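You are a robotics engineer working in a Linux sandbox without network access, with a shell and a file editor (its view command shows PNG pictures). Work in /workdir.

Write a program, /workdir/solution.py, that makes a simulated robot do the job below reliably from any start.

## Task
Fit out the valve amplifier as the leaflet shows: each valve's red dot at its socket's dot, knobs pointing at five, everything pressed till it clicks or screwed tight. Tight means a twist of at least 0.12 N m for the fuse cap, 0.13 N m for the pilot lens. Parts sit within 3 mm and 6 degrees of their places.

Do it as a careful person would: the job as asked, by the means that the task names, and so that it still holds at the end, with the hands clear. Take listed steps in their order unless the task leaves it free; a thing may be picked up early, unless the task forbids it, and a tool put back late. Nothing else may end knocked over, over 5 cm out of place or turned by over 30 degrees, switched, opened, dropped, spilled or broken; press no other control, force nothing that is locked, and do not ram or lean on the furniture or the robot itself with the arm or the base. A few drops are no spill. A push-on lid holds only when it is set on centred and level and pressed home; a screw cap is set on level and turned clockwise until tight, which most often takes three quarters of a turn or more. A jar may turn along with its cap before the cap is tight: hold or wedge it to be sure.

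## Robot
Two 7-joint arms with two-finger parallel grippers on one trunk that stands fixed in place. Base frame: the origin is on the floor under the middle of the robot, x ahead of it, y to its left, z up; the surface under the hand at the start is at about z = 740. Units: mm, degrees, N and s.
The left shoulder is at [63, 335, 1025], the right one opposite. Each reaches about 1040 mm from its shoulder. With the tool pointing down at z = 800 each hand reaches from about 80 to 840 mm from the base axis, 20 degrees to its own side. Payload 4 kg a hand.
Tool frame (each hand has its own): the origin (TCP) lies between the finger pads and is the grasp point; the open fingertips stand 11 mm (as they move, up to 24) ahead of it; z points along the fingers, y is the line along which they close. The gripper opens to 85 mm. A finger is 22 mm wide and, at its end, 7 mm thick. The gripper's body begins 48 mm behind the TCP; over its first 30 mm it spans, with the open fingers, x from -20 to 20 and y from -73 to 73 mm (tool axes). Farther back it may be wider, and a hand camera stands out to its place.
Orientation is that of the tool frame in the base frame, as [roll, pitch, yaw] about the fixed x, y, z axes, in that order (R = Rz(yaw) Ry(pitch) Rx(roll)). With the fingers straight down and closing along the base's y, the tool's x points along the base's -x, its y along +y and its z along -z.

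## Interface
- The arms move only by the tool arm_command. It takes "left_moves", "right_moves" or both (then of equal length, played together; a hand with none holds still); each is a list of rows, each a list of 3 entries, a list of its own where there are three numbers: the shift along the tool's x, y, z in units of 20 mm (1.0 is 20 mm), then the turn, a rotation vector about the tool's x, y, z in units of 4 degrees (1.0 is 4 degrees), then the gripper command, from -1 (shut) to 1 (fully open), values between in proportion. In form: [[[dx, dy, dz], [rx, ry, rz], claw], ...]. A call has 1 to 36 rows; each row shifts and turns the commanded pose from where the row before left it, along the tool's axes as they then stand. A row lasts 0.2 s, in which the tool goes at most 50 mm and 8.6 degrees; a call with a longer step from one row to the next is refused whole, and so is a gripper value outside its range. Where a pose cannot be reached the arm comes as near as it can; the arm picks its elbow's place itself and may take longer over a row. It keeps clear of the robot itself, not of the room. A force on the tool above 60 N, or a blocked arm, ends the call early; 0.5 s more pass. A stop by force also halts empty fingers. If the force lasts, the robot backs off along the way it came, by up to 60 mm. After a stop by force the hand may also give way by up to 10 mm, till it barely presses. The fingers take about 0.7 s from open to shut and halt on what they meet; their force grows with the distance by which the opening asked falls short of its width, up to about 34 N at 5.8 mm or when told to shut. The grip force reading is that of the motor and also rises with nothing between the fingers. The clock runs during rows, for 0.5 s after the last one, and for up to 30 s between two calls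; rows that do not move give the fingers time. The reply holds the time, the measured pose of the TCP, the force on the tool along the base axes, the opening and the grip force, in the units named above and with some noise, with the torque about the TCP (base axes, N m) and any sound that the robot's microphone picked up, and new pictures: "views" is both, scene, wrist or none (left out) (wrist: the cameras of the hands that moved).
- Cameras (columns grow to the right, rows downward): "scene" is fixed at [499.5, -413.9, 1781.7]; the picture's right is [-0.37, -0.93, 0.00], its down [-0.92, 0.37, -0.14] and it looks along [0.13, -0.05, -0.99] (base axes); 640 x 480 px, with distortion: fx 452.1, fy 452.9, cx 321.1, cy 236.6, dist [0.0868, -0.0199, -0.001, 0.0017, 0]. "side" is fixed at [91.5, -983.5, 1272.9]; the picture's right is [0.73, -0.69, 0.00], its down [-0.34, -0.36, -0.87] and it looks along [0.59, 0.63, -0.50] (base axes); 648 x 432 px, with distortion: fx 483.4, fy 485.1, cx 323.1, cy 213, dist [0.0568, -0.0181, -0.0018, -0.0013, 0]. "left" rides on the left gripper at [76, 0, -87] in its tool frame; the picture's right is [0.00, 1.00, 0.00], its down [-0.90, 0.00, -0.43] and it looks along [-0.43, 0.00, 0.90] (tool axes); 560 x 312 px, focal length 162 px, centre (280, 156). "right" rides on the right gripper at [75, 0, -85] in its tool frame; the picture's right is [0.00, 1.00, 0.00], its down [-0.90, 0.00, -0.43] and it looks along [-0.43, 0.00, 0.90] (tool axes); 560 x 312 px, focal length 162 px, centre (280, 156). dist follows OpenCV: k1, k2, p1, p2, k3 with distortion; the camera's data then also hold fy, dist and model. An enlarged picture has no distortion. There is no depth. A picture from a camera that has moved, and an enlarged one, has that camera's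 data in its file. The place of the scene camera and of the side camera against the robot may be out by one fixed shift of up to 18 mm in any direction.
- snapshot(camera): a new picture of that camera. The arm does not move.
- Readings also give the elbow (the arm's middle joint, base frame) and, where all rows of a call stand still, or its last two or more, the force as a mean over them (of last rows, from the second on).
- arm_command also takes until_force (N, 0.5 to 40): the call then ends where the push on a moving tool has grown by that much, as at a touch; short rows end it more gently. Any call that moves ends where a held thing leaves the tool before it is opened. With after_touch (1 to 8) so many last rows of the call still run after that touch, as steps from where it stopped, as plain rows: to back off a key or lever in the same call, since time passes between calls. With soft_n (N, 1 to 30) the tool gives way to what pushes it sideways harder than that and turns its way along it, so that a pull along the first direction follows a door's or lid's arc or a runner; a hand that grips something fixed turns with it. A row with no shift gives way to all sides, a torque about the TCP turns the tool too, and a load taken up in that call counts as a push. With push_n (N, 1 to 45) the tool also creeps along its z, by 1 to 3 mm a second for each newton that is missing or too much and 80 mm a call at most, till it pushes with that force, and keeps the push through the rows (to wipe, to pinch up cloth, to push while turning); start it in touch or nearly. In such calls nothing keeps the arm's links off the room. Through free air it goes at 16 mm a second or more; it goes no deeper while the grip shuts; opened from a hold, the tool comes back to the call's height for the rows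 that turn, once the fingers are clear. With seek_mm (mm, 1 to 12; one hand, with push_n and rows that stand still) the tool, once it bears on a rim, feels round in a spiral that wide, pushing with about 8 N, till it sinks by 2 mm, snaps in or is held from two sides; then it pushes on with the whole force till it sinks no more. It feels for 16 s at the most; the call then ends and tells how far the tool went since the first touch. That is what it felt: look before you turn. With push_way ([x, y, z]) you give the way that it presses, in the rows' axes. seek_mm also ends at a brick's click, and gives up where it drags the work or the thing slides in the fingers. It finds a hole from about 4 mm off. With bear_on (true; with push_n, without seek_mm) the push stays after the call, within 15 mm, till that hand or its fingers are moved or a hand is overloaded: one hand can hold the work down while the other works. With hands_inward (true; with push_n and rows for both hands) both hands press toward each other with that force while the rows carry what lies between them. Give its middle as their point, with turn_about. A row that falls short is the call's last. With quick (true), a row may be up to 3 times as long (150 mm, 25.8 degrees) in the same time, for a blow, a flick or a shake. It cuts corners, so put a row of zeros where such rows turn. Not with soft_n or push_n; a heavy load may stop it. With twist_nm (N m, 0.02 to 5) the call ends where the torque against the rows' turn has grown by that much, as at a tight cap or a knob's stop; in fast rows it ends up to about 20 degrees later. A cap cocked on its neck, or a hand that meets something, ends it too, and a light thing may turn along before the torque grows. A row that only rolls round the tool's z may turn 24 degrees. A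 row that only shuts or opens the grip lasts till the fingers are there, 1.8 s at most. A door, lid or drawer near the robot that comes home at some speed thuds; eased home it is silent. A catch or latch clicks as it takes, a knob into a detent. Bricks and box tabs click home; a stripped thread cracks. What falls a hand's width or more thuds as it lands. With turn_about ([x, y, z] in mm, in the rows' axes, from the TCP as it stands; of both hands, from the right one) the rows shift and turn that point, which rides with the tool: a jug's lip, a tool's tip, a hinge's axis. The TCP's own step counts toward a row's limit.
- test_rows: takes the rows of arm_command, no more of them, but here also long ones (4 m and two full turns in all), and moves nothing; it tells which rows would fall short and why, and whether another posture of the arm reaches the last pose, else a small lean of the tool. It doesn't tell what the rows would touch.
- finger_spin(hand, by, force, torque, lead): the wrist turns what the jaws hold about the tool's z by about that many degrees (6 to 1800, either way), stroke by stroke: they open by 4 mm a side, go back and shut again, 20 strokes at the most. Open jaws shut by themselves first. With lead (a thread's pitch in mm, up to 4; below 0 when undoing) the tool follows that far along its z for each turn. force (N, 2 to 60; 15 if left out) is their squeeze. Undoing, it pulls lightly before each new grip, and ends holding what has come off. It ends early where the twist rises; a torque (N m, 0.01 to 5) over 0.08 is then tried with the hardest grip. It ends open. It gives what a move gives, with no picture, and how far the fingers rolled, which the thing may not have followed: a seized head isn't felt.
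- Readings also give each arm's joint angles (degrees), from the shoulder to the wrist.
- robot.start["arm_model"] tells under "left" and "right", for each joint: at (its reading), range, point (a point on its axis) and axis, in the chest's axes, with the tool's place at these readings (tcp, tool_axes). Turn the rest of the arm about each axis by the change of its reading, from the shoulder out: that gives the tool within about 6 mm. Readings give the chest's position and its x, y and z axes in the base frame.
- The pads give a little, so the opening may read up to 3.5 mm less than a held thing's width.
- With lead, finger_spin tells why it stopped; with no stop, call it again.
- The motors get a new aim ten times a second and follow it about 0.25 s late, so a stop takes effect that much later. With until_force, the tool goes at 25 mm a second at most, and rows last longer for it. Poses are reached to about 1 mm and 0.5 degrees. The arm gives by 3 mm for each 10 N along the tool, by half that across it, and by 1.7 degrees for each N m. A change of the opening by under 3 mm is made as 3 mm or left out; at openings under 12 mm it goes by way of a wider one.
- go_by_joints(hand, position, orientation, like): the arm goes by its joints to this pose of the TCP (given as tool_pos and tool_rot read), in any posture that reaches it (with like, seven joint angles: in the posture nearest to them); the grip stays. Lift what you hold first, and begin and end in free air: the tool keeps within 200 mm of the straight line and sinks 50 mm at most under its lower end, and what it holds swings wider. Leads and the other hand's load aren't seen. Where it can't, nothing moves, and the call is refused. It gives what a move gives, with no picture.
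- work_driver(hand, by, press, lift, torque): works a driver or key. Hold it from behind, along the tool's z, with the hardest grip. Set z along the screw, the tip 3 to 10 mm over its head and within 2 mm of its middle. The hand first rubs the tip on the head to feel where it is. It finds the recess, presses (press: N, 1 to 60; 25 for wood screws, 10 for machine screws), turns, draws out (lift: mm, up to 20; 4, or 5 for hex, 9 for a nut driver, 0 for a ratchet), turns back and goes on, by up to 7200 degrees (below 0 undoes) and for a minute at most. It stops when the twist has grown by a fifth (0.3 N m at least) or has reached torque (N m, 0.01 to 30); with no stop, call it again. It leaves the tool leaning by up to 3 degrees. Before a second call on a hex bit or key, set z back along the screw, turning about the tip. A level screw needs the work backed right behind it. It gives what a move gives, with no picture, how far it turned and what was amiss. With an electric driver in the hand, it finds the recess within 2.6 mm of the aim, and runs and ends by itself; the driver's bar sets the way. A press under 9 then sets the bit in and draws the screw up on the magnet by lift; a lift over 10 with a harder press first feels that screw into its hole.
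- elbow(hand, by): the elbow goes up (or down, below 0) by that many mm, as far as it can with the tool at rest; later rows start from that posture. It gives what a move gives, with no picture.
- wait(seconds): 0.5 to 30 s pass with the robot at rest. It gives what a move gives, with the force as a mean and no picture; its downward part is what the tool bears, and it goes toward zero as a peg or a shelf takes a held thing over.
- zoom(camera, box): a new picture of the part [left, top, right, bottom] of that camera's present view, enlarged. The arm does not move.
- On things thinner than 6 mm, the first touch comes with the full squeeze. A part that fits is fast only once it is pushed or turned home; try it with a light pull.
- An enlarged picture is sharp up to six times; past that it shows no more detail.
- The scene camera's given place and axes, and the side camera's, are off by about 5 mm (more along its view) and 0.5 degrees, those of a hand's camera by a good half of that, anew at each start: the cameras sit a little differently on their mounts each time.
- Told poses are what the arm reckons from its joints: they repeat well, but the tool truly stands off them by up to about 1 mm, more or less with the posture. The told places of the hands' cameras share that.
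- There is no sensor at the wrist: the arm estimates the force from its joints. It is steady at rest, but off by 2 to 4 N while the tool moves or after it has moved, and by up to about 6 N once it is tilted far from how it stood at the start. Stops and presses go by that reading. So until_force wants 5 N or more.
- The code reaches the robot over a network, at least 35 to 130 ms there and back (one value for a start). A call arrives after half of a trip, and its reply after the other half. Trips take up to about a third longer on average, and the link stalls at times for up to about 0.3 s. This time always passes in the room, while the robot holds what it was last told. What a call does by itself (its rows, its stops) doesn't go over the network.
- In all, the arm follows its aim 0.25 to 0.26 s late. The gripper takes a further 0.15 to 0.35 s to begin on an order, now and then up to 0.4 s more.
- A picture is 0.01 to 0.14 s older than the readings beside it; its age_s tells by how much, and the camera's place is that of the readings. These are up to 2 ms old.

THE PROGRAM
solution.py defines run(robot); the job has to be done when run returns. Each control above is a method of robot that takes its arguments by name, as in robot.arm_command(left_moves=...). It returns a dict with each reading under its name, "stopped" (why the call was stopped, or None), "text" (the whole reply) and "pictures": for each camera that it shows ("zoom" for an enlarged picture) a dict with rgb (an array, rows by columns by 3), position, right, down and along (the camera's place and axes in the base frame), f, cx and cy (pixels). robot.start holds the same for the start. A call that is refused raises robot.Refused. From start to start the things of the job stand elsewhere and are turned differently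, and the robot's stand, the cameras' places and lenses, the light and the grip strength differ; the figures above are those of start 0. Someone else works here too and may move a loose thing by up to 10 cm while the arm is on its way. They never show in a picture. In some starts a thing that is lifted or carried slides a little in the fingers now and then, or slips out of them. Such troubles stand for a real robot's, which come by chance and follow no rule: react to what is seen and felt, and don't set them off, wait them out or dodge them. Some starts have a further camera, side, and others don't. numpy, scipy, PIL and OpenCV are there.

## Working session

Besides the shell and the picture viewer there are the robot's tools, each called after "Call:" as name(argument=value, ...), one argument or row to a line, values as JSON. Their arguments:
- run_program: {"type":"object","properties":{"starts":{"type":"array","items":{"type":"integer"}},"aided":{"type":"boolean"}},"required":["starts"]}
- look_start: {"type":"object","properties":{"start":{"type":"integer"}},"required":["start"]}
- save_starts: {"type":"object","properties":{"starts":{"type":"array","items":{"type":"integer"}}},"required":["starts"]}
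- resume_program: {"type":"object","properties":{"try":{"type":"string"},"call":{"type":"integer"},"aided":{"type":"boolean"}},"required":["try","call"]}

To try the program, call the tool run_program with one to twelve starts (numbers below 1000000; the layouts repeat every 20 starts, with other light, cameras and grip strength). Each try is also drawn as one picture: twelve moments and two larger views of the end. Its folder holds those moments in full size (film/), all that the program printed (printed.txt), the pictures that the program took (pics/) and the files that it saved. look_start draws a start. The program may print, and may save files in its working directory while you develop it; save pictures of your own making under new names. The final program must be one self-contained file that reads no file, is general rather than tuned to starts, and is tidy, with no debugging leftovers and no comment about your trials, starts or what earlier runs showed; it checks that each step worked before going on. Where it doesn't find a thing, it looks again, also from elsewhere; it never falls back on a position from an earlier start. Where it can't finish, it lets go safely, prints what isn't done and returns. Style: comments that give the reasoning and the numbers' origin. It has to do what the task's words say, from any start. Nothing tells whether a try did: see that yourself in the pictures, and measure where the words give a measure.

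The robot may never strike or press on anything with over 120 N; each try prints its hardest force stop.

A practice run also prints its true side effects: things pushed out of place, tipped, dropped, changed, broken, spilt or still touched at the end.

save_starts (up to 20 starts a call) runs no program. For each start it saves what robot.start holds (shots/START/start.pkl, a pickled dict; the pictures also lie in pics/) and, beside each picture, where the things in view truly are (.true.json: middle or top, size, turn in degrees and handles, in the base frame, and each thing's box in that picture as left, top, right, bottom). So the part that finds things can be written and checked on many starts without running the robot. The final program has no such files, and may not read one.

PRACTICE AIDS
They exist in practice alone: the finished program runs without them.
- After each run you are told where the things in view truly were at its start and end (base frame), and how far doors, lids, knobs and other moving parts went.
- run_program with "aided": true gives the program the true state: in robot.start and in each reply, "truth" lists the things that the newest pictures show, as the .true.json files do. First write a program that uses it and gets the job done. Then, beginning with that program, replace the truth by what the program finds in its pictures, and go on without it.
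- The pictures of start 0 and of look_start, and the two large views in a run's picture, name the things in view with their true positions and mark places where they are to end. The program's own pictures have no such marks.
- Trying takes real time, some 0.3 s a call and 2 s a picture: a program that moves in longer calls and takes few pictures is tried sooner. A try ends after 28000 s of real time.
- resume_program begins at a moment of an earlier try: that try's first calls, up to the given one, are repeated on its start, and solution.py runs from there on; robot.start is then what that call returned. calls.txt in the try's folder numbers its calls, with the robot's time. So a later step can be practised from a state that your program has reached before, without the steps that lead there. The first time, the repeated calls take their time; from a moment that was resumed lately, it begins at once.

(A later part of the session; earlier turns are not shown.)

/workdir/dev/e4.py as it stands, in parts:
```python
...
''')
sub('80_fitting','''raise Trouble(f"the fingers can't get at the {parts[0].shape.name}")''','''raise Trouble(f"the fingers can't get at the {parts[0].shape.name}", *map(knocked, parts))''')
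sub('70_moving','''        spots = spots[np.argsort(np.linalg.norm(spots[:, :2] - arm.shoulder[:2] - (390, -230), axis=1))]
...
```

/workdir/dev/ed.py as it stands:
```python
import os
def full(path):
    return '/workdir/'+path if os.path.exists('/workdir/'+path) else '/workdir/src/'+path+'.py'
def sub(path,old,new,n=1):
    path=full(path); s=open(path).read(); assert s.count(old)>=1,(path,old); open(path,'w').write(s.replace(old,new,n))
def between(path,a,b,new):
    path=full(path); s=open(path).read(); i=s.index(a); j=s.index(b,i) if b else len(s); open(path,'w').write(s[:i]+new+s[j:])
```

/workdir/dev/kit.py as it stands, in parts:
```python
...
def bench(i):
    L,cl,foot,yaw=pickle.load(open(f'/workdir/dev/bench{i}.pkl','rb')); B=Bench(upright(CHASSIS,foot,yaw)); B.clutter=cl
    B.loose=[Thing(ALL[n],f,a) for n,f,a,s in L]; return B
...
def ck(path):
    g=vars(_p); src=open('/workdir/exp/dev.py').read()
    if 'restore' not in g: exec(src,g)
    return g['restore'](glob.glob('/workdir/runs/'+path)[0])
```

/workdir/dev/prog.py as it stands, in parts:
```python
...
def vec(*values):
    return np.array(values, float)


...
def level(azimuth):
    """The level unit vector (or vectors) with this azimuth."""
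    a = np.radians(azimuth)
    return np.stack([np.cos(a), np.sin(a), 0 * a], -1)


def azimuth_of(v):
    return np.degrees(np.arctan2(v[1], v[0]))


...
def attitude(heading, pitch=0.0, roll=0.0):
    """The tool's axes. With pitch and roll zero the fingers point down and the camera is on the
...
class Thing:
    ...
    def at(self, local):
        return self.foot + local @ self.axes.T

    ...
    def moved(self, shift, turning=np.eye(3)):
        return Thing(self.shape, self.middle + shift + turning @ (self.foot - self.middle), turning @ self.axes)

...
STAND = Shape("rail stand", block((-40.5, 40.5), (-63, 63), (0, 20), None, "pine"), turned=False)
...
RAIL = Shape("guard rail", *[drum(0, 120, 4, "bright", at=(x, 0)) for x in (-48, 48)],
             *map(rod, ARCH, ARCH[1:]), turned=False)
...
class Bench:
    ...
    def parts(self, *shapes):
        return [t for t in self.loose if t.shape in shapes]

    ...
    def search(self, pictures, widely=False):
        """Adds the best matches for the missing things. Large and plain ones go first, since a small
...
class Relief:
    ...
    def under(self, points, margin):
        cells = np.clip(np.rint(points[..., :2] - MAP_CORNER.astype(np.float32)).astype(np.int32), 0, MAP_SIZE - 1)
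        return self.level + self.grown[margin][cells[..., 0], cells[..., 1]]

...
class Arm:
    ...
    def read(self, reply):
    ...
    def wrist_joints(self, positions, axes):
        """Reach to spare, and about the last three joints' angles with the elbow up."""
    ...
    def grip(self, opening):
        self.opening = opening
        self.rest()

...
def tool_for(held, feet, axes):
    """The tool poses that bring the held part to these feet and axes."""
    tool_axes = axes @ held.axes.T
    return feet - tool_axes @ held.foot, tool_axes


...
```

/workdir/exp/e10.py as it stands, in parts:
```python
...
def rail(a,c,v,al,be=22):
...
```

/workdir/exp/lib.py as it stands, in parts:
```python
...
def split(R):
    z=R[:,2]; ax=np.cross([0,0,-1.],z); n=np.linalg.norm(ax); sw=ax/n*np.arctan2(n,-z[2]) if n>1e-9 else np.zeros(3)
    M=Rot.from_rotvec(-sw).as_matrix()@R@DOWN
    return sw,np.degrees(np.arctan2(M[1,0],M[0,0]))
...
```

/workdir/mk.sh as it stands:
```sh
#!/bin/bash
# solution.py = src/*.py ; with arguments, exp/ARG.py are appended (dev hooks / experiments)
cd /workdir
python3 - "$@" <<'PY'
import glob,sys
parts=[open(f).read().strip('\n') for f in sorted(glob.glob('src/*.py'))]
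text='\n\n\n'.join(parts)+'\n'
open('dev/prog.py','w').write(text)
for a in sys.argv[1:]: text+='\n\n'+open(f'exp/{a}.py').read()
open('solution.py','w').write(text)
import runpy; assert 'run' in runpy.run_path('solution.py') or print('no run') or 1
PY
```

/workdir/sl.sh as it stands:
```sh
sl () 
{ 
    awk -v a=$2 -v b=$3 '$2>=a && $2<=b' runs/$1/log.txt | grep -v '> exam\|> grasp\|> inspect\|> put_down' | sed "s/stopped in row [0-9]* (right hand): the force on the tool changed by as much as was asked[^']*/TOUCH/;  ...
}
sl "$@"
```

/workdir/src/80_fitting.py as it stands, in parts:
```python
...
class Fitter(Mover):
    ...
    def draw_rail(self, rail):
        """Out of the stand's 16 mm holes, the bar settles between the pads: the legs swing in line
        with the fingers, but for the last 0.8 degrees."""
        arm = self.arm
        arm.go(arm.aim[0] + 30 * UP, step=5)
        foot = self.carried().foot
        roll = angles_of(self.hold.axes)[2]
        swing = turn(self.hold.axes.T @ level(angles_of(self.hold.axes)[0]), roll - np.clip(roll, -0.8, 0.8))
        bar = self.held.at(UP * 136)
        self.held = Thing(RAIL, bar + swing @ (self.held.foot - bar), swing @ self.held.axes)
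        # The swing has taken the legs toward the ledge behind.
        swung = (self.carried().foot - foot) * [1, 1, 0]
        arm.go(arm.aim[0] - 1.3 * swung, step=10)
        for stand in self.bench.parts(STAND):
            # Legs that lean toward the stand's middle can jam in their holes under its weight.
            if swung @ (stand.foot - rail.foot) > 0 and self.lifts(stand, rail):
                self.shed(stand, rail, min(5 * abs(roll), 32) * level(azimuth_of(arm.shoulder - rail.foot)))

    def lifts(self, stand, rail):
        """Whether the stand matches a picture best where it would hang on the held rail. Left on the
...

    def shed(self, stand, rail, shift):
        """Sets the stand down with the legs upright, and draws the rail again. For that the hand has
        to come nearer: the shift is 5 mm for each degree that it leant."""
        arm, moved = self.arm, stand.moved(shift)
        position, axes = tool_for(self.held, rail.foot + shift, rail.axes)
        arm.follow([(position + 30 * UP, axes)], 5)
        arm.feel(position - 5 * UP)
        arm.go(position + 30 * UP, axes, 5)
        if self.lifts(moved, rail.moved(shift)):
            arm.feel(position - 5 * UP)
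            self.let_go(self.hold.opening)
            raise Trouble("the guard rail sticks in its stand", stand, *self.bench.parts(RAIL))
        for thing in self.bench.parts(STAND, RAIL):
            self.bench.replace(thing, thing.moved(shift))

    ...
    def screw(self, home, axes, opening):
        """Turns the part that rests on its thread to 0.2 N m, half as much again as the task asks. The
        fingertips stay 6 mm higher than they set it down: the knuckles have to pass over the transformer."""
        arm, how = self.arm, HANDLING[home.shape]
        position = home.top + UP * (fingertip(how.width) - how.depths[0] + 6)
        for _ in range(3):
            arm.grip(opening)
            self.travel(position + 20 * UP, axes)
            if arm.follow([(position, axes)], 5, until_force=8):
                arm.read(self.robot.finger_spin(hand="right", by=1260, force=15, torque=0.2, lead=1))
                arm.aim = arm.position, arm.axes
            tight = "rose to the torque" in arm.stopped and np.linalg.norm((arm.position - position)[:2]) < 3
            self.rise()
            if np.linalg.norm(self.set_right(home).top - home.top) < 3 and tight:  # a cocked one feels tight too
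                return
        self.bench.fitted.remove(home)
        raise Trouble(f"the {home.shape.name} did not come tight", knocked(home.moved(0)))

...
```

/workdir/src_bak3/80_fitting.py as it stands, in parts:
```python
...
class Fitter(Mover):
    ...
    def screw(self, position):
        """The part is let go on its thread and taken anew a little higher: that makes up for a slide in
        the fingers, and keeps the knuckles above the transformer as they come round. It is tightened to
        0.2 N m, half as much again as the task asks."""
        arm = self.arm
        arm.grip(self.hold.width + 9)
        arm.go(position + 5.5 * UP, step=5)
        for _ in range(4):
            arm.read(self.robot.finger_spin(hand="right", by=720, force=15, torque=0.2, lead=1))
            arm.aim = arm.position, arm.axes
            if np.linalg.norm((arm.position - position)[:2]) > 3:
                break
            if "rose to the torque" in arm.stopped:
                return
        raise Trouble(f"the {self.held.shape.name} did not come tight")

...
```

```bash
cd /workdir; grep -h " finger " runs/0[5-7]*/log.txt | sed "s/.*stopped: //" | sort | uniq -c; grep " finger " runs/0[5-7]*/log.txt | grep -v "rose to the" | cut -c1-260 | sed "s/{'hand.*lead': 1}//"; echo; grep -h " finger " runs/07*/log.txt | sed "s/.*lead': 1}//" | awk '{gsub(/[\[\]]/," "); print $1,$2,$3}' | sort | awk '{printf "%s %s %s | ",$1,$2,$3}'
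```

```text
      1  589 552       finger {'hand': 'right', 'by': 720, 'force': 15, 'torque': 0.2, 'lead': 1} [ 678.  -389.3  834.9] F [ 1.3 -0.7 -1.6] w 28.8 ['fingers rolled: 720.0', 'strokes: 5']
      1  595 544       finger {'hand': 'right', 'by': 720, 'force': 15, 'torque': 0.2, 'lead': 1} [ 678.2 -390.2  834.9] F [-0.6  0.4 -0.6] w 28.8 ['fingers rolled: 720.0', 'strokes: 5']
      1  632 512       finger {'hand': 'right', 'by': 720, 'force': 15, 'torque': 0.2, 'lead': 1} [ 677.5 -390.1  836.2] F [-0.1 -1.3 -1. ] w 28.9 ['fingers rolled: 720.0', 'strokes: 5']
      1  645 519       finger {'hand': 'right', 'by': 720, 'force': 15, 'torque': 0.2, 'lead': 1} [ 728.7 -389.4  834.3] F [-2.3  1.9  0.2] w 30.7 ['fingers rolled: 720.0', 'strokes: 5']
      1  665 553       finger {'hand': 'right', 'by': 720, 'force': 15, 'torque': 0.2, 'lead': 1} [ 678.8 -390.8  836.3] F [0.7 0.3 0.2] w 15.9 ['fingers rolled: 720.0', 'strokes: 5']
      1  677 638       finger {'hand': 'right', 'by': 720, 'force': 15, 'torque': 0.2, 'lead': 1} [ 678.2 -390.5  838.4] F [-0.2  0.8 -2.1] w 28.8 ['fingers rolled: 720.0', 'strokes: 5']
      1  696 549       finger {'hand': 'right', 'by': 720, 'force': 15, 'torque': 0.2, 'lead': 1} [ 727.8 -389.3  834.5] F [0.6 1.5 0. ] w 30.5 ['fingers rolled: 720.0', 'strokes: 6']
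      1  696 554       finger {'hand': 'right', 'by': 720, 'force': 15, 'torque': 0.2, 'lead': 1} [ 678.3 -389.5  836.6] F [0.6 0.3 0.4] w 15.9 ['fingers rolled: 720.0', 'strokes: 5']
      1  727 721       finger {'hand': 'right', 'by': 720, 'force': 15, 'torque': 0.2, 'lead': 1} [ 677.8 -390.2  834.8] F [-1.  -1.1 -0.7] w 28.8 ['fingers rolled: 720.0', 'strokes: 5']
      1  738 611       finger {'hand': 'right', 'by': 720, 'force': 15, 'torque': 0.2, 'lead': 1} [ 727.6 -390.   835.8] F [-3.4  0.3 -1.3] w 29.5 ['fingers rolled: 720.0', 'strokes: 6']
      1  745 566       finger {'hand': 'right', 'by': 720, 'force': 15, 'torque': 0.2, 'lead': 1} [ 677.6 -389.6  835.6] F [-0.4  0.4  0.3] w 28.3 ['fingers rolled: 720.0', 'strokes: 5']
      1  750 644       finger {'hand': 'right', 'by': 720, 'force': 15, 'torque': 0.2, 'lead': 1} [ 728.4 -390.2  836.2] F [-0.3  2.   2. ] w 29.7 ['fingers rolled: 720.0', 'strokes: 5']
      1  750 699       finger {'hand': 'right', 'by': 720, 'force': 15, 'torque': 0.2, 'lead': 1} [ 678.3 -390.3  835. ] F [-1.4  2.1 -2. ] w 28.8 ['fingers rolled: 720.0', 'strokes: 5']
      1  780 740       finger {'hand': 'right', 'by': 720, 'force': 15, 'torque': 0.2, 'lead': 1} [ 727.8 -389.9  835.6] F [-1.  -1.3 -0.9] w 29.7 ['fingers rolled: 720.0', 'strokes: 5']
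      1  782 674       finger {'hand': 'right', 'by': 720, 'force': 15, 'torque': 0.2, 'lead': 1} [ 728.4 -391.2  834.2] F [1.8 1.1 1.7] w 30.7 ['fingers rolled: 720.0', 'strokes: 5']
      1  805 723       finger {'hand': 'right', 'by': 720, 'force': 15, 'torque': 0.2, 'lead': 1} [ 677.4 -390.4  836.6] F [ 1.6 -0.7 -0.6] w 28.9 ['fingers rolled: 720.0', 'strokes: 5']
      1  809 584       finger {'hand': 'right', 'by': 720, 'force': 15, 'torque': 0.2, 'lead': 1} [ 727.6 -389.5  834.8] F [-0.9  0.8 -0.2] w 29.7 ['fingers rolled: 720.0', 'strokes: 5']
      1  853 802       finger {'hand': 'right', 'by': 720, 'force': 15, 'torque': 0.2, 'lead': 1} [ 728.7 -390.2  835.3] F [ 1.  -0.8 -1.2] w 29.6 ['fingers rolled: 720.0', 'strokes: 5']
      1  854 704       finger {'hand': 'right', 'by': 720, 'force': 15, 'torque': 0.2, 'lead': 1} [ 727.6 -389.9  833.3] F [ 0.2 -1.6 -2.7] w 30.5 ['fingers rolled: 720.0', 'strokes: 5']
      1  952 564       finger {'hand': 'right', 'by': 720, 'force': 15, 'torque': 0.2, 'lead': 1} [ 678.6 -389.8  835.7] F [1.1 1.6 0.6] w 29.2 ['fingers rolled: 720.0', 'strokes: 5']
      1 1014 582       finger {'hand': 'right', 'by': 720, 'force': 15, 'torque': 0.2, 'lead': 1} [ 727.8 -389.7  834.8] F [1.3 1.2 0.4] w 31.0 ['fingers rolled: 720.0', 'strokes: 5']
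      1 1026 596       finger {'hand': 'right', 'by': 720, 'force': 15, 'torque': 0.2, 'lead': 1} [ 727.7 -390.   834.4] F [ 0.5 -1.7  0.5] w 30.4 ['fingers rolled: 720.0', 'strokes: 5']
      1 1054 652       finger {'hand': 'right', 'by': 720, 'force': 15, 'torque': 0.2, 'lead': 1} [ 678.9 -389.9  837.5] F [-0.1 -0.3  0.4] w 28.9 ['fingers rolled: 720.0', 'strokes: 5']
      1 1102 632       finger {'hand': 'right', 'by': 720, 'force': 15, 'torque': 0.2, 'lead': 1} [ 728.  -389.3  835.3] F [ 1.3  0.9 -1.8] w 29.9 ['fingers rolled: 720.0', 'strokes: 5']
      1 1150 734       finger {'hand': 'right', 'by': 720, 'force': 15, 'torque': 0.2, 'lead': 1} [ 727.8 -389.6  836.4] F [ 1.   1.6 -2. ] w 29.7 ['fingers rolled: 720.0', 'strokes: 5']
      4 the grip shut on nothing']
      1 the jaws are shut, and hold nothing']
    182 the twist at the wrist rose to the torque asked for']
runs/052_start224/log.txt: 750 644       finger  [ 728.4 -390.2  836.2] F [-0.3  2.   2. ] w 29.7 ['fingers rolled: 720.0', 'strokes: 5']
runs/052_start225/log.txt: 589 552       finger  [ 678.  -389.3  834.9] F [ 1.3 -0.7 -1.6] w 28.8 ['fingers rolled: 720.0', 'strokes: 5']
runs/052_start226/log.txt: 677 638       finger  [ 678.2 -390.5  838.4] F [-0.2  0.8 -2.1] w 28.8 ['fingers rolled: 720.0', 'strokes: 5']
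runs/052_start233/log.txt: 750 699       finger  [ 678.3 -390.3  835. ] F [-1.4  2.1 -2. ] w 28.8 ['fingers rolled: 720.0', 'strokes: 5']
runs/055_start229/log.txt: 727 721       finger  [ 677.8 -390.2  834.8] F [-1.  -1.1 -0.7] w 28.8 ['fingers rolled: 720.0', 'strokes: 5']
runs/055_start229/log.txt: 780 740       finger  [ 727.8 -389.9  835.6] F [-1.  -1.3 -0.9] w 29.7 ['fingers rolled: 720.0', 'strokes: 5']
runs/055_start234/log.txt: 853 802       finger  [ 728.7 -390.2  835.3] F [ 1.  -0.8 -1.2] w 29.6 ['fingers rolled: 720.0', 'strokes: 5']
runs/057_start237/log.txt: 645 519       finger  [ 728.7 -389.4  834.3] F [-2.3  1.9  0.2] w 30.7 ['fingers rolled: 720.0', 'strokes: 5']
runs/057_start240/log.txt: 745 566       finger  [ 677.6 -389.6  835.6] F [-0.4  0.4  0.3] w 28.3 ['fingers rolled: 720.0', 'strokes: 5']
runs/057_start240/log.txt: 809 584       finger  [ 727.6 -389.5  834.8] F [-0.9  0.8 -0.2] w 29.7 ['fingers rolled: 720.0', 'strokes: 5']
runs/057_start241/log.txt: 738 611       finger  [ 727.6 -390.   835.8] F [-3.4  0.3 -1.3] w 29.5 ['fingers rolled: 720.0', 'strokes: 6']
runs/057_start243/log.txt: 665 553       finger  [ 678.8 -390.8  836.3] F [0.7 0.3 0.2] w 15.9 ['fingers rolled: 720.0', 'strokes: 5']
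runs/057_start243/log.txt: 696 554       finger  [ 678.3 -389.5  836.6] F [0.6 0.3 0.4] w 15.9 ['fingers rolled: 720.0', 'strokes: 5']
runs/057_start243/log.txt: 723 555       finger  [ 678.4 -390.7  842.8] F [0.6 0.3 0.6] w 0.0 ['fingers rolled: 370.0', 'strokes: 3', 'stopped: the grip shut on nothing']
runs/057_start243/log.txt: 726 556       finger  [ 678.4 -390.7  842.8] F [0.7 0.4 0.2] w 0.0 ['fingers rolled: 0.0', 'strokes: 0', 'stopped: the jaws are shut, and hold nothing']
runs/058_start244/log.txt:1054 652       finger  [ 678.9 -389.9  837.5] F [-0.1 -0.3  0.4] w 28.9 ['fingers rolled: 720.0', 'strokes: 5']
runs/058_start247/log.txt: 952 564       finger  [ 678.6 -389.8  835.7] F [1.1 1.6 0.6] w 29.2 ['fingers rolled: 720.0', 'strokes: 5']
runs/058_start247/log.txt:1014 582       finger  [ 727.8 -389.7  834.8] F [1.3 1.2 0.4] w 31.0 ['fingers rolled: 720.0', 'strokes: 5']
runs/058_start248/log.txt:1150 734       finger  [ 727.8 -389.6  836.4] F [ 1.   1.6 -2. ] w 29.7 ['fingers rolled: 720.0', 'strokes: 5']
runs/058_start250/log.txt:1026 596       finger  [ 727.7 -390.   834.4] F [ 0.5 -1.7  0.5] w 30.4 ['fingers rolled: 720.0', 'strokes: 5']
runs/058_start254/log.txt:1102 632       finger  [ 728.  -389.3  835.3] F [ 1.3  0.9 -1.8] w 29.9 ['fingers rolled: 720.0', 'strokes: 5']
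runs/060_start259/log.txt: 696 549       finger  [ 727.8 -389.3  834.5] F [0.6 1.5 0. ] w 30.5 ['fingers rolled: 720.0', 'strokes: 6']
runs/060_start261/log.txt: 805 723       finger  [ 677.4 -390.4  836.6] F [ 1.6 -0.7 -0.6] w 28.9 ['fingers rolled: 720.0', 'strokes: 5']
runs/060_start262/log.txt: 782 674       finger  [ 728.4 -391.2  834.2] F [1.8 1.1 1.7] w 30.7 ['fingers rolled: 720.0', 'strokes: 5']
runs/060_start264/log.txt: 854 704       finger  [ 727.6 -389.9  833.3] F [ 0.2 -1.6 -2.7] w 30.5 ['fingers rolled: 720.0', 'strokes: 5']
runs/060_start265/log.txt: 632 512       finger  [ 677.5 -390.1  836.2] F [-0.1 -1.3 -1. ] w 28.9 ['fingers rolled: 720.0', 'strokes: 5']
runs/062_start270/log.txt: 929 770       finger  [ 717.5 -407.3  834.8] F [-1.  -1.4 -0.5] w 0.0 ['fingers rolled: 540.0', 'strokes: 4', 'stopped: the grip shut on nothing']
runs/062_start274/log.txt: 595 544       finger  [ 678.2 -390.2  834.9] F [-0.6  0.4 -0.6] w 28.8 ['fingers rolled: 720.0', 'strokes: 5']
runs/072_start315/log.txt:1365 618       finger  [ 728.4 -390.2  840.4] F [-0.1  2.7  0.1] w 0.0 ['fingers rolled: 682.0', 'strokes: 5', 'stopped: the grip shut on nothing']
runs/072_start315/log.txt:1372 626       finger  [ 728.6 -390.1  843.4] F [ 1.6  3.2 -0.3] w 0.0 ['fingers rolled: 0.0', 'strokes: 0', 'stopped: the grip shut on nothing']

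676.7 -389.2 837.9 | 677.1 -389.7 836.6 | 677.4 -389.5 838. | 677.6 -390.3 836.3 | 677.6 -390.3 836.9 | 677.7 -390.2 836.2 | 677.7 -390.4 836. | 677.7 -390.5 835.6 | 677.9 -390.2 836.7 | 677.9 -390.2 837.3 | 677.9 -390.3 836.9 | 677.9 -390.6 835.8 | 678. -389.6 836.1 | 678. -389.7 835.6 | 678.1 -389.3 837.3 | 678.1 -389.8 835.8 | 678.2 -389.7 836. | 678.2 -390.6 836.9 | 678.3 -389.3 836.4 | 678.5 -389.5 837.4 | 678.5 -390. 836.9 | 679.1 -389.1 834.9 | 726.8 -389.9 837.7 | 727. -390.6 836.3 | 727.2 -389.2 836.5 | 727.4 -389.4 836.2 | 727.5 -389.1 834.7 | 727.6 -390.2 835.3 | 728. -389.8 835.9 | 728. -390. 833.7 | 728. -390.1 835. | 728.1 -389.7 835.5 | 728.1 -390. 835.4 | 728.1 -390. 836.1 | 728.1 -390.4 835.7 | 728.1 -390.8 835.2 | 728.2 -389.8 836.9 | 728.2 -389.9 835.5 | 728.3 -389.9 835.9 | 728.4 -389.5 834.4 | 728.4 -389.5 834.7 | 728.4 -389.8 835.7 | 728.4 -390.2 840.4 | 728.5 -389.9 834.5 | 728.6 -390.1 843.4 | 728.9 -389.8 835.2 | 
```

```bash
cd /workdir; W=170 ./sl.sh 072_start315 735 800 | head -60;  W=170 ./sl.sh 072_start321 380 440 | head -60
```

```text
735 {until_force: 8} [737.4 -657.4 944.4] F [0.9 3.5 -0.4] w 7.6 []
736 {until_force: 6.0} [736.7 -657.4 916.5] F [0.1 3.5 -1.2] w 7.6 []
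737 {until_force: 6.0} [736.8 -657.3 916.8] F [0.3 3.3 -1.1] w 7.6 []
738 {push_n: 20, soft_n: 2} [737.6 -658.2 908.1] F [0. 2.8 18.4] w 7.6 []
744 < inspect guard rail [739.2 -657.7 844.4] yaw0.1
744 < install True
744 > fit_part guard rail [738.8 -323.4 844.4] yaw0.1
744 > look_again () (guard rail)
758 elbow {hand: right, by: 300} [548.8 -600.3 997.5] F [-0.7 1.6 0.] w 85.3 [right hand out of reach, approached as far as the arm can: row 1]
773 < examine guard rail [838.3 -228.1 814.4] yaw-88.5 s1.41
773 STOCK missing {}
775 < examine guard rail [838.1 -228.3 814.4] yaw-88.5 s1.44
775 > install guard rail [838.1 -228.3 814.4] yaw-88.5 s1.44 ([1.7 -2.6 145.1], A[-180. 10. -16.], 9.50, 29.50) guard rail [738.8 -323.4 844.4] yaw0.1
780 {until_force: 8} [835.2 -229.8 889.9] F [1.5 1.3 -1.1] w 30.0 []
786 {until_force: 8} [737.8 -323.4 945.] F [0.3 1.5 -0.1] w 8.0 []
787 {until_force: 6.0} [737.7 -323.6 919.7] F [0.1 2.2 2.4] w 8.0 []
788 {until_force: 6.0} [737.5 -323.7 919.7] F [0.4 2. 2.9] w 8.0 []
789 {push_n: 20, soft_n: 2} [737.9 -323.3 919.4] F [-1. 1.9 18.4] w 8.0 []
795 < inspect guard rail [738.7 -323.7 844.4] yaw-0.0
795 < install True
381 < examine preamp [441.4 -546.1 767.4] yaw-25.2 s0.62
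381 > install preamp [441.4 -546.1 767.4] yaw-25.2 s0.62 ([1.9 0.8 52.2], A[22.5 -8. 0.], 21, 41.00) preamp [733.6 -574.5 822.4] yaw180.0
386 {until_force: 8} [443.5 -546.3 792.1] F [0. -0.5 -0.8] w 41.2 []
389 {until_force: 8} [731.6 -576.3 865.1] F [-0.9 -0.3 0.4] w 20.5 []
390 {until_force: 6.0} [732.2 -576.1 854.6] F [-0.8 -1.1 1.2] w 20.5 [TOUCH]
391 {push_n: 22, soft_n: 2} [735.4 -573.2 851.5] F [0.2 1.6 19.5] w 20.5 []
393 {push_n: 22, seek_mm: 2} [734.8 -574.1 851.5] F [4.6 2.6 6.6] w 20.5 [went [-0.1, -0.1, 0.0]]
395 {push_n: 22} [734.3 -573.8 851.7] F [2.7 5.2 21.8] w 20.5 []
396 ! install the preamp does not click home
396 > recover the preamp does not click home
400 {until_force: 5} [442.3 -545.8 791.5] F [0.1 -0.6 0.9] w 20.5 [TOUCH]
407 elbow {hand: right, by: 300} [293.5 -552. 837.1] F [0. -0.5 0.5] w 85.1 [right hand out of reach, approached as far as the arm can: row 1]
409 ! put_down the preamp did not stay where it was put
409 > look_again (preamp [444.6 -545.4 767.4] yaw180.0)
421 elbow {hand: right, by: 300} [540.1 -529.3 820.2] F [-0.7 -0.5 -1.8] w 85.1 [right hand out of reach, approached as far as the arm can: row 1]
430 elbow {hand: right, by: 300} [360. -668.8 802.2] F [0.3 -0.2 1.4] w 85.1 [right hand out of reach, approached as far as the arm can: row 1]
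433 < examine shield can [480.8 -653.5 754.] L10 s0.61
```

```bash
cd /workdir; python3 - <<'E'
import glob,re,collections
cnt=collections.Counter(); n=0; tot=collections.Counter()
for f in sorted(glob.glob('runs/0[4-7]*/log.txt')):
    L=open(f).read().split('\n'); last=None; ev=[]
    if not any('STOCK' in l for l in L): continue
    n+=1
    for l in L:
        m=re.search(r'> grasp (.*?) \[',l)
        if m: last=m.group(1); tot[last]+=1
        if 'arm_co' in l and 'left the tool' in l: cnt[last]+=1; ev.append(last+'@'+l.split()[1])
    if ev: print(f.split('/')[1],ev)
print(n,cnt,tot)
E
grep -l Stopped runs/0[5-7]*/printed.txt | while read f; do echo $f $(grep Stopped $f | cut -c1-100); done
```

```text
042_start212 ['pilot lens@548']
047_start216 ['power valve@157', 'pilot lens@590', 'knob@755']
047_start217 ['power valve@190', 'power valve@238']
055_start228 ['shield can@465']
055_start229 ['shield can@540']
055_start235 ['preamp valve@247']
057_start240 ['shield can@395']
058_start255 ['rectifier valve@140', 'rectifier valve@216', 'preamp valve@411', 'knob@903']
060_start253 ['shield can@439']
060_start256 ['shield can@527']
060_start264 ['shield can@435']
062_start267 ['knob@766']
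062_start270 ['pilot lens@702']
065_start275 ['preamp valve@243', 'preamp valve@266']
065_start278 ['power valve@290']
065_start280 ['power valve@218', 'shield can@449', 'pilot lens@879']
065_start283 ['rectifier valve@164', 'rectifier valve@209']
067_start293 ['preamp valve@471']
071_start303 ['pilot lens@556']
071_start305 ['preamp valve@281']
071_start306 ['power valve@185']
072_start309 ['power valve@250']
072_start314 ['power valve@238']
072_start315 ['preamp valve@249']
115 Counter({'power valve': 8, 'shield can': 7, 'preamp valve': 7, 'pilot lens': 5, 'rectifier valve': 4, 'knob': 3}) Counter({'shield can': 679, 'preamp valve': 569, 'power valve': 428, 'knob': 329, 'pilot lens': 250, 'guard rail': 247, 'rectifier valve': 208, 'fuse cap': 152, 'pilot bulb': 143, 'fuse': 119})
runs/052_start227/printed.txt Stopped: the fingers did not shut to the width of the guard rail. Not fitted: guard rail.
runs/055_start228/printed.txt Stopped: the fingers can't get at the fuse cap. Not fitted: fuse cap, knob, knob, knob, guard rail,
runs/058_start253/printed.txt Stopped: no power valve could be found. Not fitted: power valve, preamp valve, preamp valve, preamp
runs/067_start295/printed.txt Stopped: no pilot lens could be found. Not fitted: pilot lens, fuse cap, knob, knob, knob, guard rai
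runs/067_start296/printed.txt Stopped: no guard rail could be found. Not fitted: guard rail, guard rail.
runs/071_start301/printed.txt Stopped: no shield can could be found. Not fitted: shield can, pilot bulb, fuse, pilot lens, fuse ca
runs/071_start307/printed.txt Stopped: the fingers can't get at the preamp valve. Not fitted: preamp valve, shield can, shield can
```

```bash
cd /workdir; sed -n '696,720p' runs/072_start315/calls.txt | cut -c1-200; ls runs/072_start315/pics | tail -75 | grep png | tr '\n' ' '; cat dev/t41.py
```

```text
696 1715.0 s arm_command
697 1716.2 s arm_command
698 1716.3 s zoom
699 1718.9 s arm_command
700 1720.2 s arm_command
701 1722.7 s arm_command
702 1724.2 s arm_command
703 1724.3 s zoom
704 1726.1 s arm_command
705 1728.5 s arm_command
706 1729.8 s arm_command
707 1729.9 s zoom
708 1732.6 s arm_command
709 1734.4 s arm_command
710 1735.6 s arm_command
711 1739.7 s arm_command
712 1739.8 s zoom
713 1741.2 s arm_command
714 1741.3 s zoom
715 1746.7 s arm_command
716 1747.9 s arm_command
717 1748.0 s zoom
718 1750.5 s arm_command
719 1750.5 s zoom
720 1752.7 s arm_command
679_zoom.png 687_zoom.png 695_zoom.png 699_zoom.png 701_zoom.png 716_zoom.png 721_zoom.png 733_zoom.png 737_zoom.png 749_zoom.png 751_zoom.png 753_zoom.png 757_zoom.png 762_zoom.png 766_zoom.png 772_zoom.png 774_zoom.png 777_zoom.png 779_zoom.png 783_zoom.png 785_zoom.png 804_zoom.png 806_zoom.png 808_zoom.png 810_zoom.png 812_zoom.png 814_zoom.png 816_zoom.png 820_zoom.png 822_zoom.png 825_zoom.png 827_zoom.png 829_zoom.png 831_zoom.png 834_zoom.png 836_zoom.png 840_zoom.png 856_zoom.png from t31 import *
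def pics(run,a,b,cam):
    Z=zooms(run); return [Picture(raw(Z[k]),cam) for k in sorted(Z) if a<=k<=b]
def tile(ps,c,size,n=200):
    out=[]
    for p in ps:
        u=p.pixels(c); k=p.f/((c-p.eye)@p.axes[:,2])*size/n; M=np.array([[k,0,u[0]-k*n/2],[0,k,u[1]-k*n/2]])
        out.append(cv2.warpAffine(p.rgb,M,(n,n),flags=cv2.WARP_INVERSE_MAP|cv2.INTER_CUBIC)[:,:,::-1])
    return out
def save(ims,w=6):
    ims=list(ims)
    while len(ims)%w: ims.append(0*ims[0])
    cv2.imwrite('/workdir/v/a.png',np.vstack([np.hstack(ims[i:i+w]) for i in range(0,len(ims),w)]))
def cam_of(run): return ck(run+'/ck_*.pkl')
if __name__=='__main__':
    J=ck('041_start197/ck_160.pkl'); P=pics('041_start197',171,177,J.arm.camera); B=J.bench
    for s in BIG_VALVES:
        t=upright(s,vec(420,-570.5,B.level)); print(s.name,[round(fit(t,[p]).score,2) for p in P])
    ims=tile(P,vec(420,-570.5,790),130)
    ims+=tile(pics('041_start197',1315,1350,J.arm.camera)[-4:],vec(697,-476,797),70)
    J=cam_of('041_start192'); ims+=tile(pics('041_start192',543,563,J.arm.camera)[-4:],vec(445,-545,750),40)+tile(pics('041_start192',580,598,J.arm.camera)[-2:],vec(446,-544,750),40)
    J=cam_of('041_start196'); ims+=tile(pics('041_start196',982,1003,J.arm.camera)[-4:],vec(446,-567,750),40)+tile(pics('041_start196',890,910,J.arm.camera)[-4:-2],vec(446,-569,750),40)
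    save(ims)
```

```bash
cd /workdir; grep -n zoom runs/072_start315/calls.txt | awk '{print $1}' | cut -d: -f2 | tail -42 | tr '\n' ' '; echo; ls runs/072_start315/pics | grep zoom.png | tail -42 | tr '\n' ' '; python3 - <<'E'
import glob,cv2,numpy as np
calls=[int(l.split()[0]) for l in open('/workdir/runs/072_start315/calls.txt') if 'zoom' in l]
P=sorted(glob.glob('/workdir/runs/072_start315/pics/*_zoom.png'))
print(len(calls),len(P))
m=dict(zip(calls,P))
ims=[]
for c in (692,694,698,703,707,712,714,717,719):
    im=cv2.imread(m[c]); im=cv2.resize(im,(560,312)); cv2.putText(im,str(c),(5,20),0,.7,(0,255,255),2); ims.append(im)
cv2.imwrite('/workdir/v/a.png',np.vstack([np.hstack(ims[i:i+3]) for i in range(0,9,3)]))
E
```

```text
594 598 600 613 621 629 637 641 643 658 662 674 678 690 692 694 698 703 707 712 714 717 719 723 725 744 746 748 750 752 754 756 759 761 764 766 768 770 773 775 779 795 
651_zoom.png 655_zoom.png 657_zoom.png 670_zoom.png 679_zoom.png 687_zoom.png 695_zoom.png 699_zoom.png 701_zoom.png 716_zoom.png 721_zoom.png 733_zoom.png 737_zoom.png 749_zoom.png 751_zoom.png 753_zoom.png 757_zoom.png 762_zoom.png 766_zoom.png 772_zoom.png 774_zoom.png 777_zoom.png 779_zoom.png 783_zoom.png 785_zoom.png 804_zoom.png 806_zoom.png 808_zoom.png 810_zoom.png 812_zoom.png 814_zoom.png 816_zoom.png 820_zoom.png 822_zoom.png 825_zoom.png 827_zoom.png 829_zoom.png 831_zoom.png 834_zoom.png 836_zoom.png 840_zoom.png 856_zoom.png 163 163
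```

View /workdir/v/a.png

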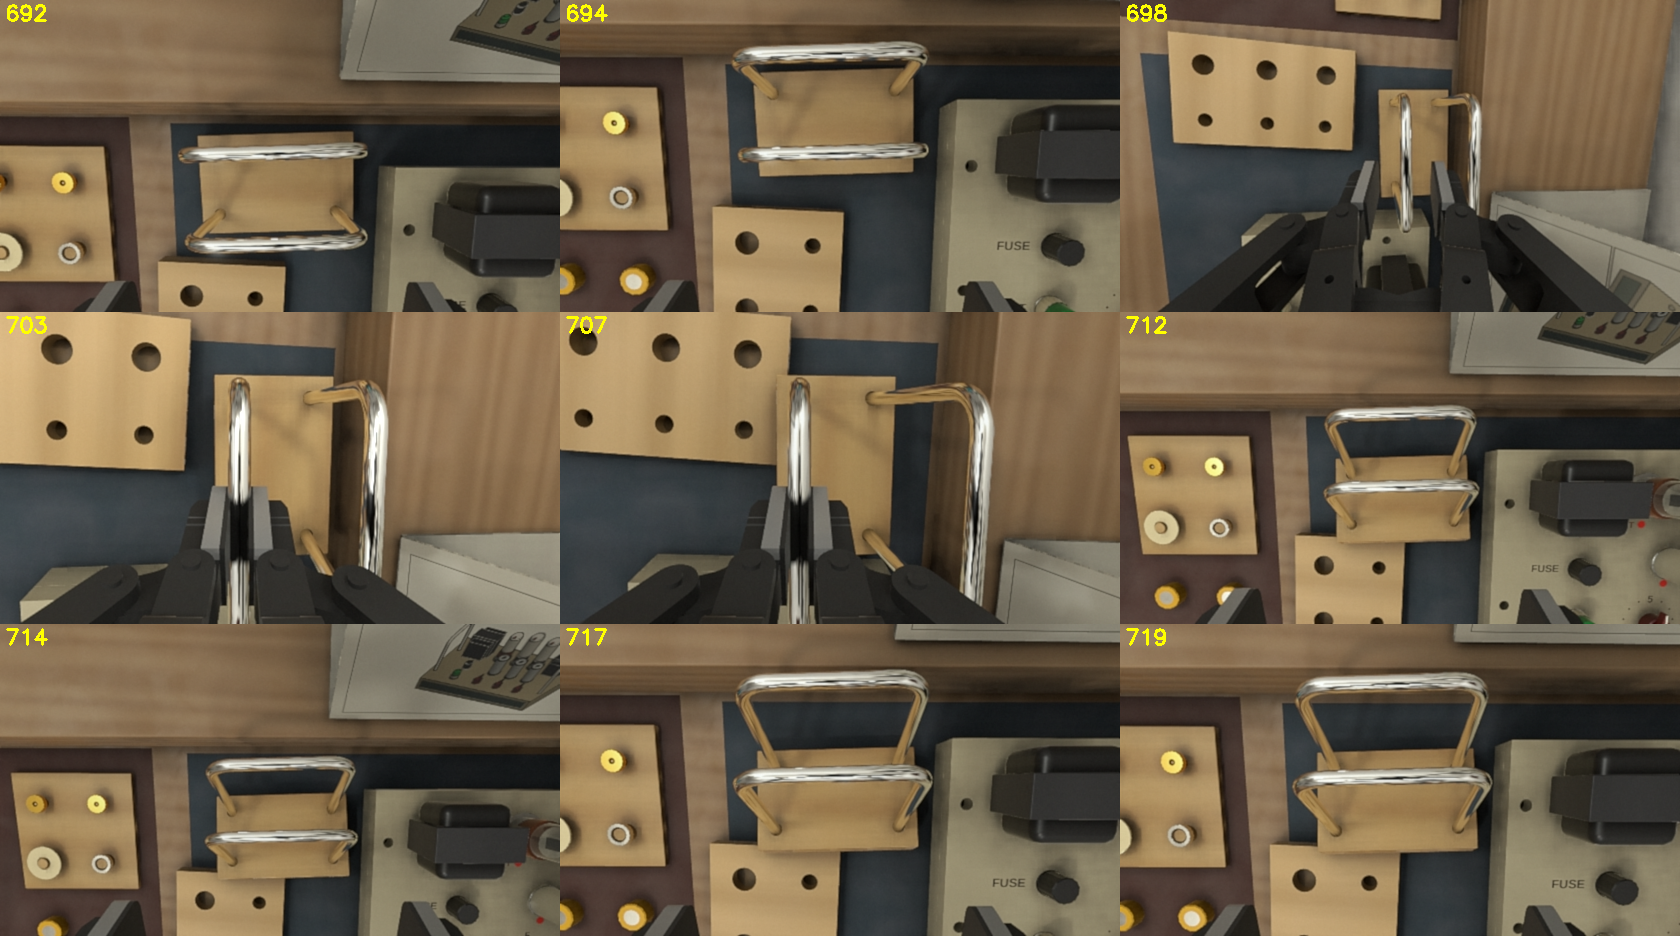

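```bash
cd /workdir/dev; cat > e5.py <<'E'
from ed import *
sub('80_fitting','''self.shed(stand, rail, min(5 * abs(roll), 32) * level(azimuth_of(arm.shoulder - rail.foot)))''','''self.shed(stand, rail, min(5 * abs(roll), 32))''')
between('80_fitting','    def shed(self, stand, rail, shift):\n','        position, axes = tool_for(self.held, rail.foot + shift, rail.axes)','''    def shed(self, stand, rail, nearer):
        """Sets the stand down with the legs upright, and draws the rail again. For that the hand has
        to come nearer, by 5 mm for each degree that it leant, as far as there is room for the stand."""
        arm, relief = self.arm, self.relief(*self.bench.parts(STAND, RAIL))
        shifts = np.outer(np.linspace(nearer, 0, 17), level(azimuth_of(arm.shoulder - rail.foot)))
        free = relief.under(stand.at(STAND.hull) + shifts[:, None], 3).max(1) < relief.level + 1
        shift = shifts[free.argmax() if free.any() else -1]
''')
sub('80_fitting','self.lifts(moved, rail.moved(shift))','self.lifts(stand.moved(shift), rail.moved(shift))')
sub('80_fitting','''        for _ in range(3):
            arm.grip(opening)''','''        for _ in range(4):
            arm.grip(opening)''')
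E
python e5.py; cd ..; ./mk.sh dev job; grep -n "def shed" -A22 src/80_fitting.py; ls runs/072_start315/ck_*; echo "072_start315 690" > dev/resume.txt; cd dev; python - <<'E'
from kit import *
J=ck('072_start315/ck_690.pkl'); B=J.bench; stand=B.parts(STAND)[0]; rail=min(B.parts(RAIL),key=lambda r:r.foot[0]); arm=J.arm
relief=J.relief(*B.parts(STAND,RAIL))
shifts = np.outer(np.linspace(32, 0, 17), level(azimuth_of(arm.shoulder - rail.foot)))
print(relief.under(stand.at(STAND.hull) + shifts[:, None], 3).max(1)-relief.level)
for s in shifts: print(s, arm.wrist_joints(vec(794.2,-227.5,889.3)+s+[0,0,30],attitude(90,18,0)))
E
```

```text
85:    def shed(self, stand, rail, nearer):
86-        """Sets the stand down with the legs upright, and draws the rail again. For that the hand has
87-        to come nearer, by 5 mm for each degree that it leant, as far as there is room for the stand."""
88-        arm, relief = self.arm, self.relief(*self.bench.parts(STAND, RAIL))
89-        shifts = np.outer(np.linspace(nearer, 0, 17), level(azimuth_of(arm.shoulder - rail.foot)))
90-        free = relief.under(stand.at(STAND.hull) + shifts[:, None], 3).max(1) < relief.level + 1
91-        shift = shifts[free.argmax() if free.any() else -1]
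92-        position, axes = tool_for(self.held, rail.foot + shift, rail.axes)
93-        arm.follow([(position + 30 * UP, axes)], 5)
94-        arm.feel(position - 5 * UP)
95-        arm.go(position + 30 * UP, axes, 5)
96-        if self.lifts(stand.moved(shift), rail.moved(shift)):
97-            arm.feel(position - 5 * UP)
98-            self.let_go(self.hold.opening)
99-            raise Trouble("the guard rail sticks in its stand", stand, *self.bench.parts(RAIL))
100-        for thing in self.bench.parts(STAND, RAIL):
101-            self.bench.replace(thing, thing.moved(shift))
102-
103-    def prospect(self, part, before, after):
104-        """What it would cost to take the part, once a thing has been shifted. If there is no hold yet, the
105-        less of the bench round it is taken up by holders and chassis, or by the rails' side, the better."""
106-        bench = self.bench
107-        if before is part:
runs/072_start315/ck_134.pkl
runs/072_start315/ck_153.pkl
runs/072_start315/ck_169.pkl
runs/072_start315/ck_225.pkl
runs/072_start315/ck_241.pkl
runs/072_start315/ck_265.pkl
runs/072_start315/ck_315.pkl
runs/072_start315/ck_381.pkl
runs/072_start315/ck_426.pkl
runs/072_start315/ck_476.pkl
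runs/072_start315/ck_514.pkl
runs/072_start315/ck_530.pkl
runs/072_start315/ck_546.pkl
runs/072_start315/ck_594.pkl
runs/072_start315/ck_637.pkl
runs/072_start315/ck_658.pkl
runs/072_start315/ck_674.pkl
runs/072_start315/ck_690.pkl
runs/072_start315/ck_717.pkl
runs/072_start315/ck_744.pkl
runs/072_start315/ck_773.pkl
runs/072_start315/ck_795.pkl
[22. 22. 22. 22. 22.  0.  0.  0.  0.  0.  0.  0.  0.  0.  0.  0.  0.]
[-31.7  -4.6  -0. ] (np.float64(7.745926681979881), np.float64(-18.073220456306167), np.float64(95.07620273683384), np.float64(88.15086729564491))
[-29.7  -4.3  -0. ] (np.float64(5.833212417735467), np.float64(-18.111077381574752), np.float64(96.24592894303417), np.float64(87.7429141557831))
[-27.7  -4.   -0. ] (np.float64(3.920031127088464), np.float64(-18.166487963777726), np.float64(97.63595592949099), np.float64(87.26038841150671))
[-25.7  -3.7  -0. ] (np.float64(2.0063864660178297), np.float64(-18.255863539872482), np.float64(99.44536855129097), np.float64(86.63477728474442))
[-23.8  -3.4  -0. ] (np.float64(0.09228205331385197), np.float64(-18.494328782919983), np.float64(103.05391816889798), np.float64(85.38934473853274))
[-21.8  -3.2  -0. ] (np.float64(-1.822278528961533), np.float64(-18.57104528969194), np.float64(104.00540924601287), np.float64(85.03787380251543))
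[-19.8  -2.9  -0. ] (np.float64(-3.737291735021472), np.float64(-18.567315454189572), np.float64(103.96130352712748), np.float64(85.02987092849516))
[-17.8  -2.6  -0. ] (np.float64(-5.652754054907177), np.float64(-18.56361485716558), np.float64(103.91742559298365), np.float64(85.02191247143965))
[-15.8  -2.3  -0. ] (np.float64(-7.568662014047618), np.float64(-18.559943192805008), np.float64(103.8737737371214), np.float64(85.01399806289713))
[-13.9  -2.   -0. ] (np.float64(-9.485012172824668), np.float64(-18.556300159257464), np.float64(103.83034626951668), np.float64(85.00612733847645))
[-11.9  -1.7  -0. ] (np.float64(-11.401801126145301), np.float64(-18.552685458576185), np.float64(103.78714151639167), np.float64(84.99829993779133))
[-9.9 -1.4 -0. ] (np.float64(-13.319025503020043), np.float64(-18.549098796658203), np.float64(103.74415782002735), np.float64(84.9905155044056))
[-7.9 -1.1 -0. ] (np.float64(-15.236681966146762), np.float64(-18.545539883185487), np.float64(103.70139353857864), np.float64(84.9827736857792))
[-5.9 -0.9 -0. ] (np.float64(-17.15476721150071), np.float64(-18.542008431567155), np.float64(103.65884704589187), np.float64(84.9750741332152))
[-4.  -0.6 -0. ] (np.float64(-19.073277967930494), np.float64(-18.538504158882752), np.float64(103.6165167313249), np.float64(84.96741650180755))
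[-2.  -0.3 -0. ] (np.float64(-20.9922109967589), np.float64(-18.5350267858265), np.float64(103.5744009995692), np.float64(84.95980045038984))
[-0. -0. -0.] (np.float64(-22.911563091391486), np.float64(-18.53157603665242), np.float64(103.53249827047469), np.float64(84.95222564148465))
```

```bash
cd /workdir; grep -h "arm_co.*out of reach" runs/0[67]*/log.txt | cut -c1-260 | head -5; sed -n 1,60p exp/dev.py
```

```text
1133 878       arm_co {'until_force': 8} [ 652.6 -633.2  809. ] F [ 6.   3.7 13.3] w 34.3 ['right hand out of reach, approached as far as the arm can: row 1 (row 1: joint 7 at its end (1 is at the shoul', 'stops so far: 1, the hardest at 60 N']
import pickle,time,os,sys,traceback,io
np.set_printoptions(precision=1,suppress=True,linewidth=220)
T0=time.time(); LIMIT=2700
def say(*a): print('%4d %3d'%(time.time()-T0,DEV.calls),*a,file=open('log.txt','a'))
SHAPES={v.name:v for v in list(globals().values()) if isinstance(v,Shape)}
class Pk(pickle.Pickler):
    def persistent_id(s,o):
        if isinstance(o,Shape) and SHAPES.get(o.name) is o: return o.name
        if o is Hold: return '#Hold'
        if isinstance(o,Rb): return '#robot'
        if isinstance(o,Relief): return '#none'
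    def reducer_override(s,o):
        if type(o).__module__==Thing.__module__ and not isinstance(o,(type,tuple)) and hasattr(o,'__dict__') and not callable(o):
            d=dict(o.__dict__)
            if isinstance(o,Picture): d['layers']=None; d.pop('tone',None)
            if 'reliefs' in d: d['reliefs']={}
            return (eval,('__import__("builtins").DEVNEW("%s")'%type(o).__name__,),d)
        return NotImplemented
class Un(pickle.Unpickler):
    def persistent_load(s,k): return DEV if k=='#robot' else Hold if k=='#Hold' else None if k=='#none' else SHAPES[k]
import builtins; builtins.DEVNEW=lambda n:object.__new__(globals()[n])
def save(o,name):
    with open(name,'wb') as f: Pk(f).dump(o)
def restore(name): return Un(open(name,'rb')).load()
class Rb:
    calls=0; truth=[]; known=[]; pics=0; verbose=False
    def __init__(s,robot): s.robot=robot; s.start=robot.start
    def __getattr__(s,n):
        f=getattr(s.robot,n)
        if not callable(f) or isinstance(f,type): return f
        def g(**k):
            if time.time()-T0>LIMIT: raise TimeoutError
            r=f(**k); s.calls+=1
            if r.get('truth'):
                s.truth=r['truth']
                for x in s.truth:
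                    m=[o for o in s.known if o['name']==x['name'] and np.linalg.norm(vec(*o['centre'])-x['centre'])<18]
                    if m:
                        o=m[0]
                        if np.linalg.norm(vec(*o['centre'])-x['centre'])>1.5 or abs(o['tilt']-x['tilt'])>=3 or (x['tilt']<45 and x['name'][-4:] in('alve','knob','rail') and abs(wrap(o['yaw']-x['yaw']))>=3):
                            say('MOVED',x['name'],o['centre'],o['yaw'],o['tilt'],'->',x['centre'],x['yaw'],x['tilt']); o.update(x)
                    else: s.known.append(dict(x))
            if 'right_tool_pos' in r:
                print(s.calls,n,*r['right_tool_pos'],*angles_of(Rotation.from_euler('xyz',r['right_tool_rot'],degrees=True).as_matrix()).round(1),*r['right_elbow'],*r['right_joint angles'],file=open('elbow.txt','a'))
                extra=[l for l in r['text'].split('\n') if not l.startswith(('left_','right_','clock','chest','right joints allow','left joints allow','truth'))]
                opts={a:b for a,b in k.items() if a not in('right_moves','left_moves','views','push_way','like')}
                if s.verbose or opts or r['stopped'] or 'heard' in r['text']:
                    say('     ',n[:6],opts,np.array(r['right_tool_pos']),'F',np.array(r['right_force']),'w',r['right_width'],[e[:110] for e in extra if e])
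            return r
        return g
DEV=Rb.__new__(Rb)
def desc(t):
    if t is None: return None
    s='%s %s %s s%.2f'%(t.shape.name,t.middle,'yaw%.1f'%t.yaw if t.standing else 'L%.0f'%azimuth_of(t.axes[:,2]),t.score)
    T=[x for x in DEV.truth if np.linalg.norm(vec(*x['centre'])-t.middle)<25 and x['name'][-4:]==t.shape.name[-4:]]
    return s+''.join(' [T %s %s y%s t%s]'%('',(vec(*x['centre'])-t.middle),x['yaw'],x['tilt']) for x in T)
def show(x):
    if isinstance(x,Thing): return desc(x)
    if isinstance(x,Picture): return 'pic'
    if isinstance(x,Shape): return x.name
```

Call:
resume_program(
  try="072_start315",
  call=690,
)

```text
start 315: the program ran to its end; ended at 1795 s after 48 calls; force stops 0; side effects: none; picture: runs/073_start315/film.png
truly, at the start (base frame, mm): pilot bulb middle [564.0, -792.0, 752.0], turned 118.0 degrees; guard rail middle [796.0, -223.0, 814.0], turned 2.0 degrees; guard rail middle [844.0, -221.0, 814.0], turned 2.0 degrees; rectifier valve middle [722.0, -147.0, 791.0], turned -67.0 degrees; power valve middle [662.0, -145.0, 798.0], turned -132.0 degrees; power valve middle [476.0, -177.0, 756.0], turned 26.0 degrees; preamp valve middle [720.0, -203.0, 782.0], turned -122.0 degrees; shield can middle [428.0, -313.0, 754.0], turned -51.0 degrees; preamp valve middle [629.0, -295.0, 750.0], turned -78.0 degrees; shield can middle [478.0, -591.0, 754.0], turned -157.0 degrees; preamp valve middle [531.0, -336.0, 750.0], turned 108.0 degrees; shield can middle [592.0, -572.0, 754.0], turned -82.0 degrees; pointer knob middle [446.0, -465.0, 750.0], turned 128.0 degrees; pointer knob middle [554.0, -638.0, 750.0], turned -10.0 degrees; pointer knob middle [562.0, -726.0, 750.0], turned -153.0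 degrees; fuse cap middle [635.0, -716.0, 750.0], turned 133.0 degrees
truly, at the end (base frame, mm): pilot bulb middle [678.0, -390.0, 806.0], turned 164.0 degrees; guard rail middle [741.0, -658.0, 844.0], turned -90.0 degrees; guard rail middle [739.0, -323.0, 844.0], turned -90.0 degrees; rectifier valve middle [795.0, -443.0, 838.0], turned -89.0 degrees; power valve middle [795.0, -545.0, 845.0], turned -91.0 degrees; power valve middle [795.0, -494.0, 845.0], turned -90.0 degrees; preamp valve middle [734.0, -470.0, 823.0], turned -90.0 degrees; shield can middle [734.0, -470.0, 826.0], turned -78.0 degrees; preamp valve middle [734.0, -574.0, 823.0], turned -89.0 degrees; shield can middle [734.0, -522.0, 826.0], turned 14.0 degrees; preamp valve middle [734.0, -522.0, 823.0], turned -90.0 degrees; shield can middle [734.0, -574.0, 826.0], turned -98.0 degrees; pointer knob middle [677.0, -590.0, 808.0], turned -90.0 degrees; pointer knob middle [677.0, -525.0, 808.0], turned -90.0 degrees; pointer knob middle [677.0, -460.0, 808.0], turned -89.0 degrees; fuse cap middle [728.0, -390.0, 807.0], turned 154.0 degrees
```

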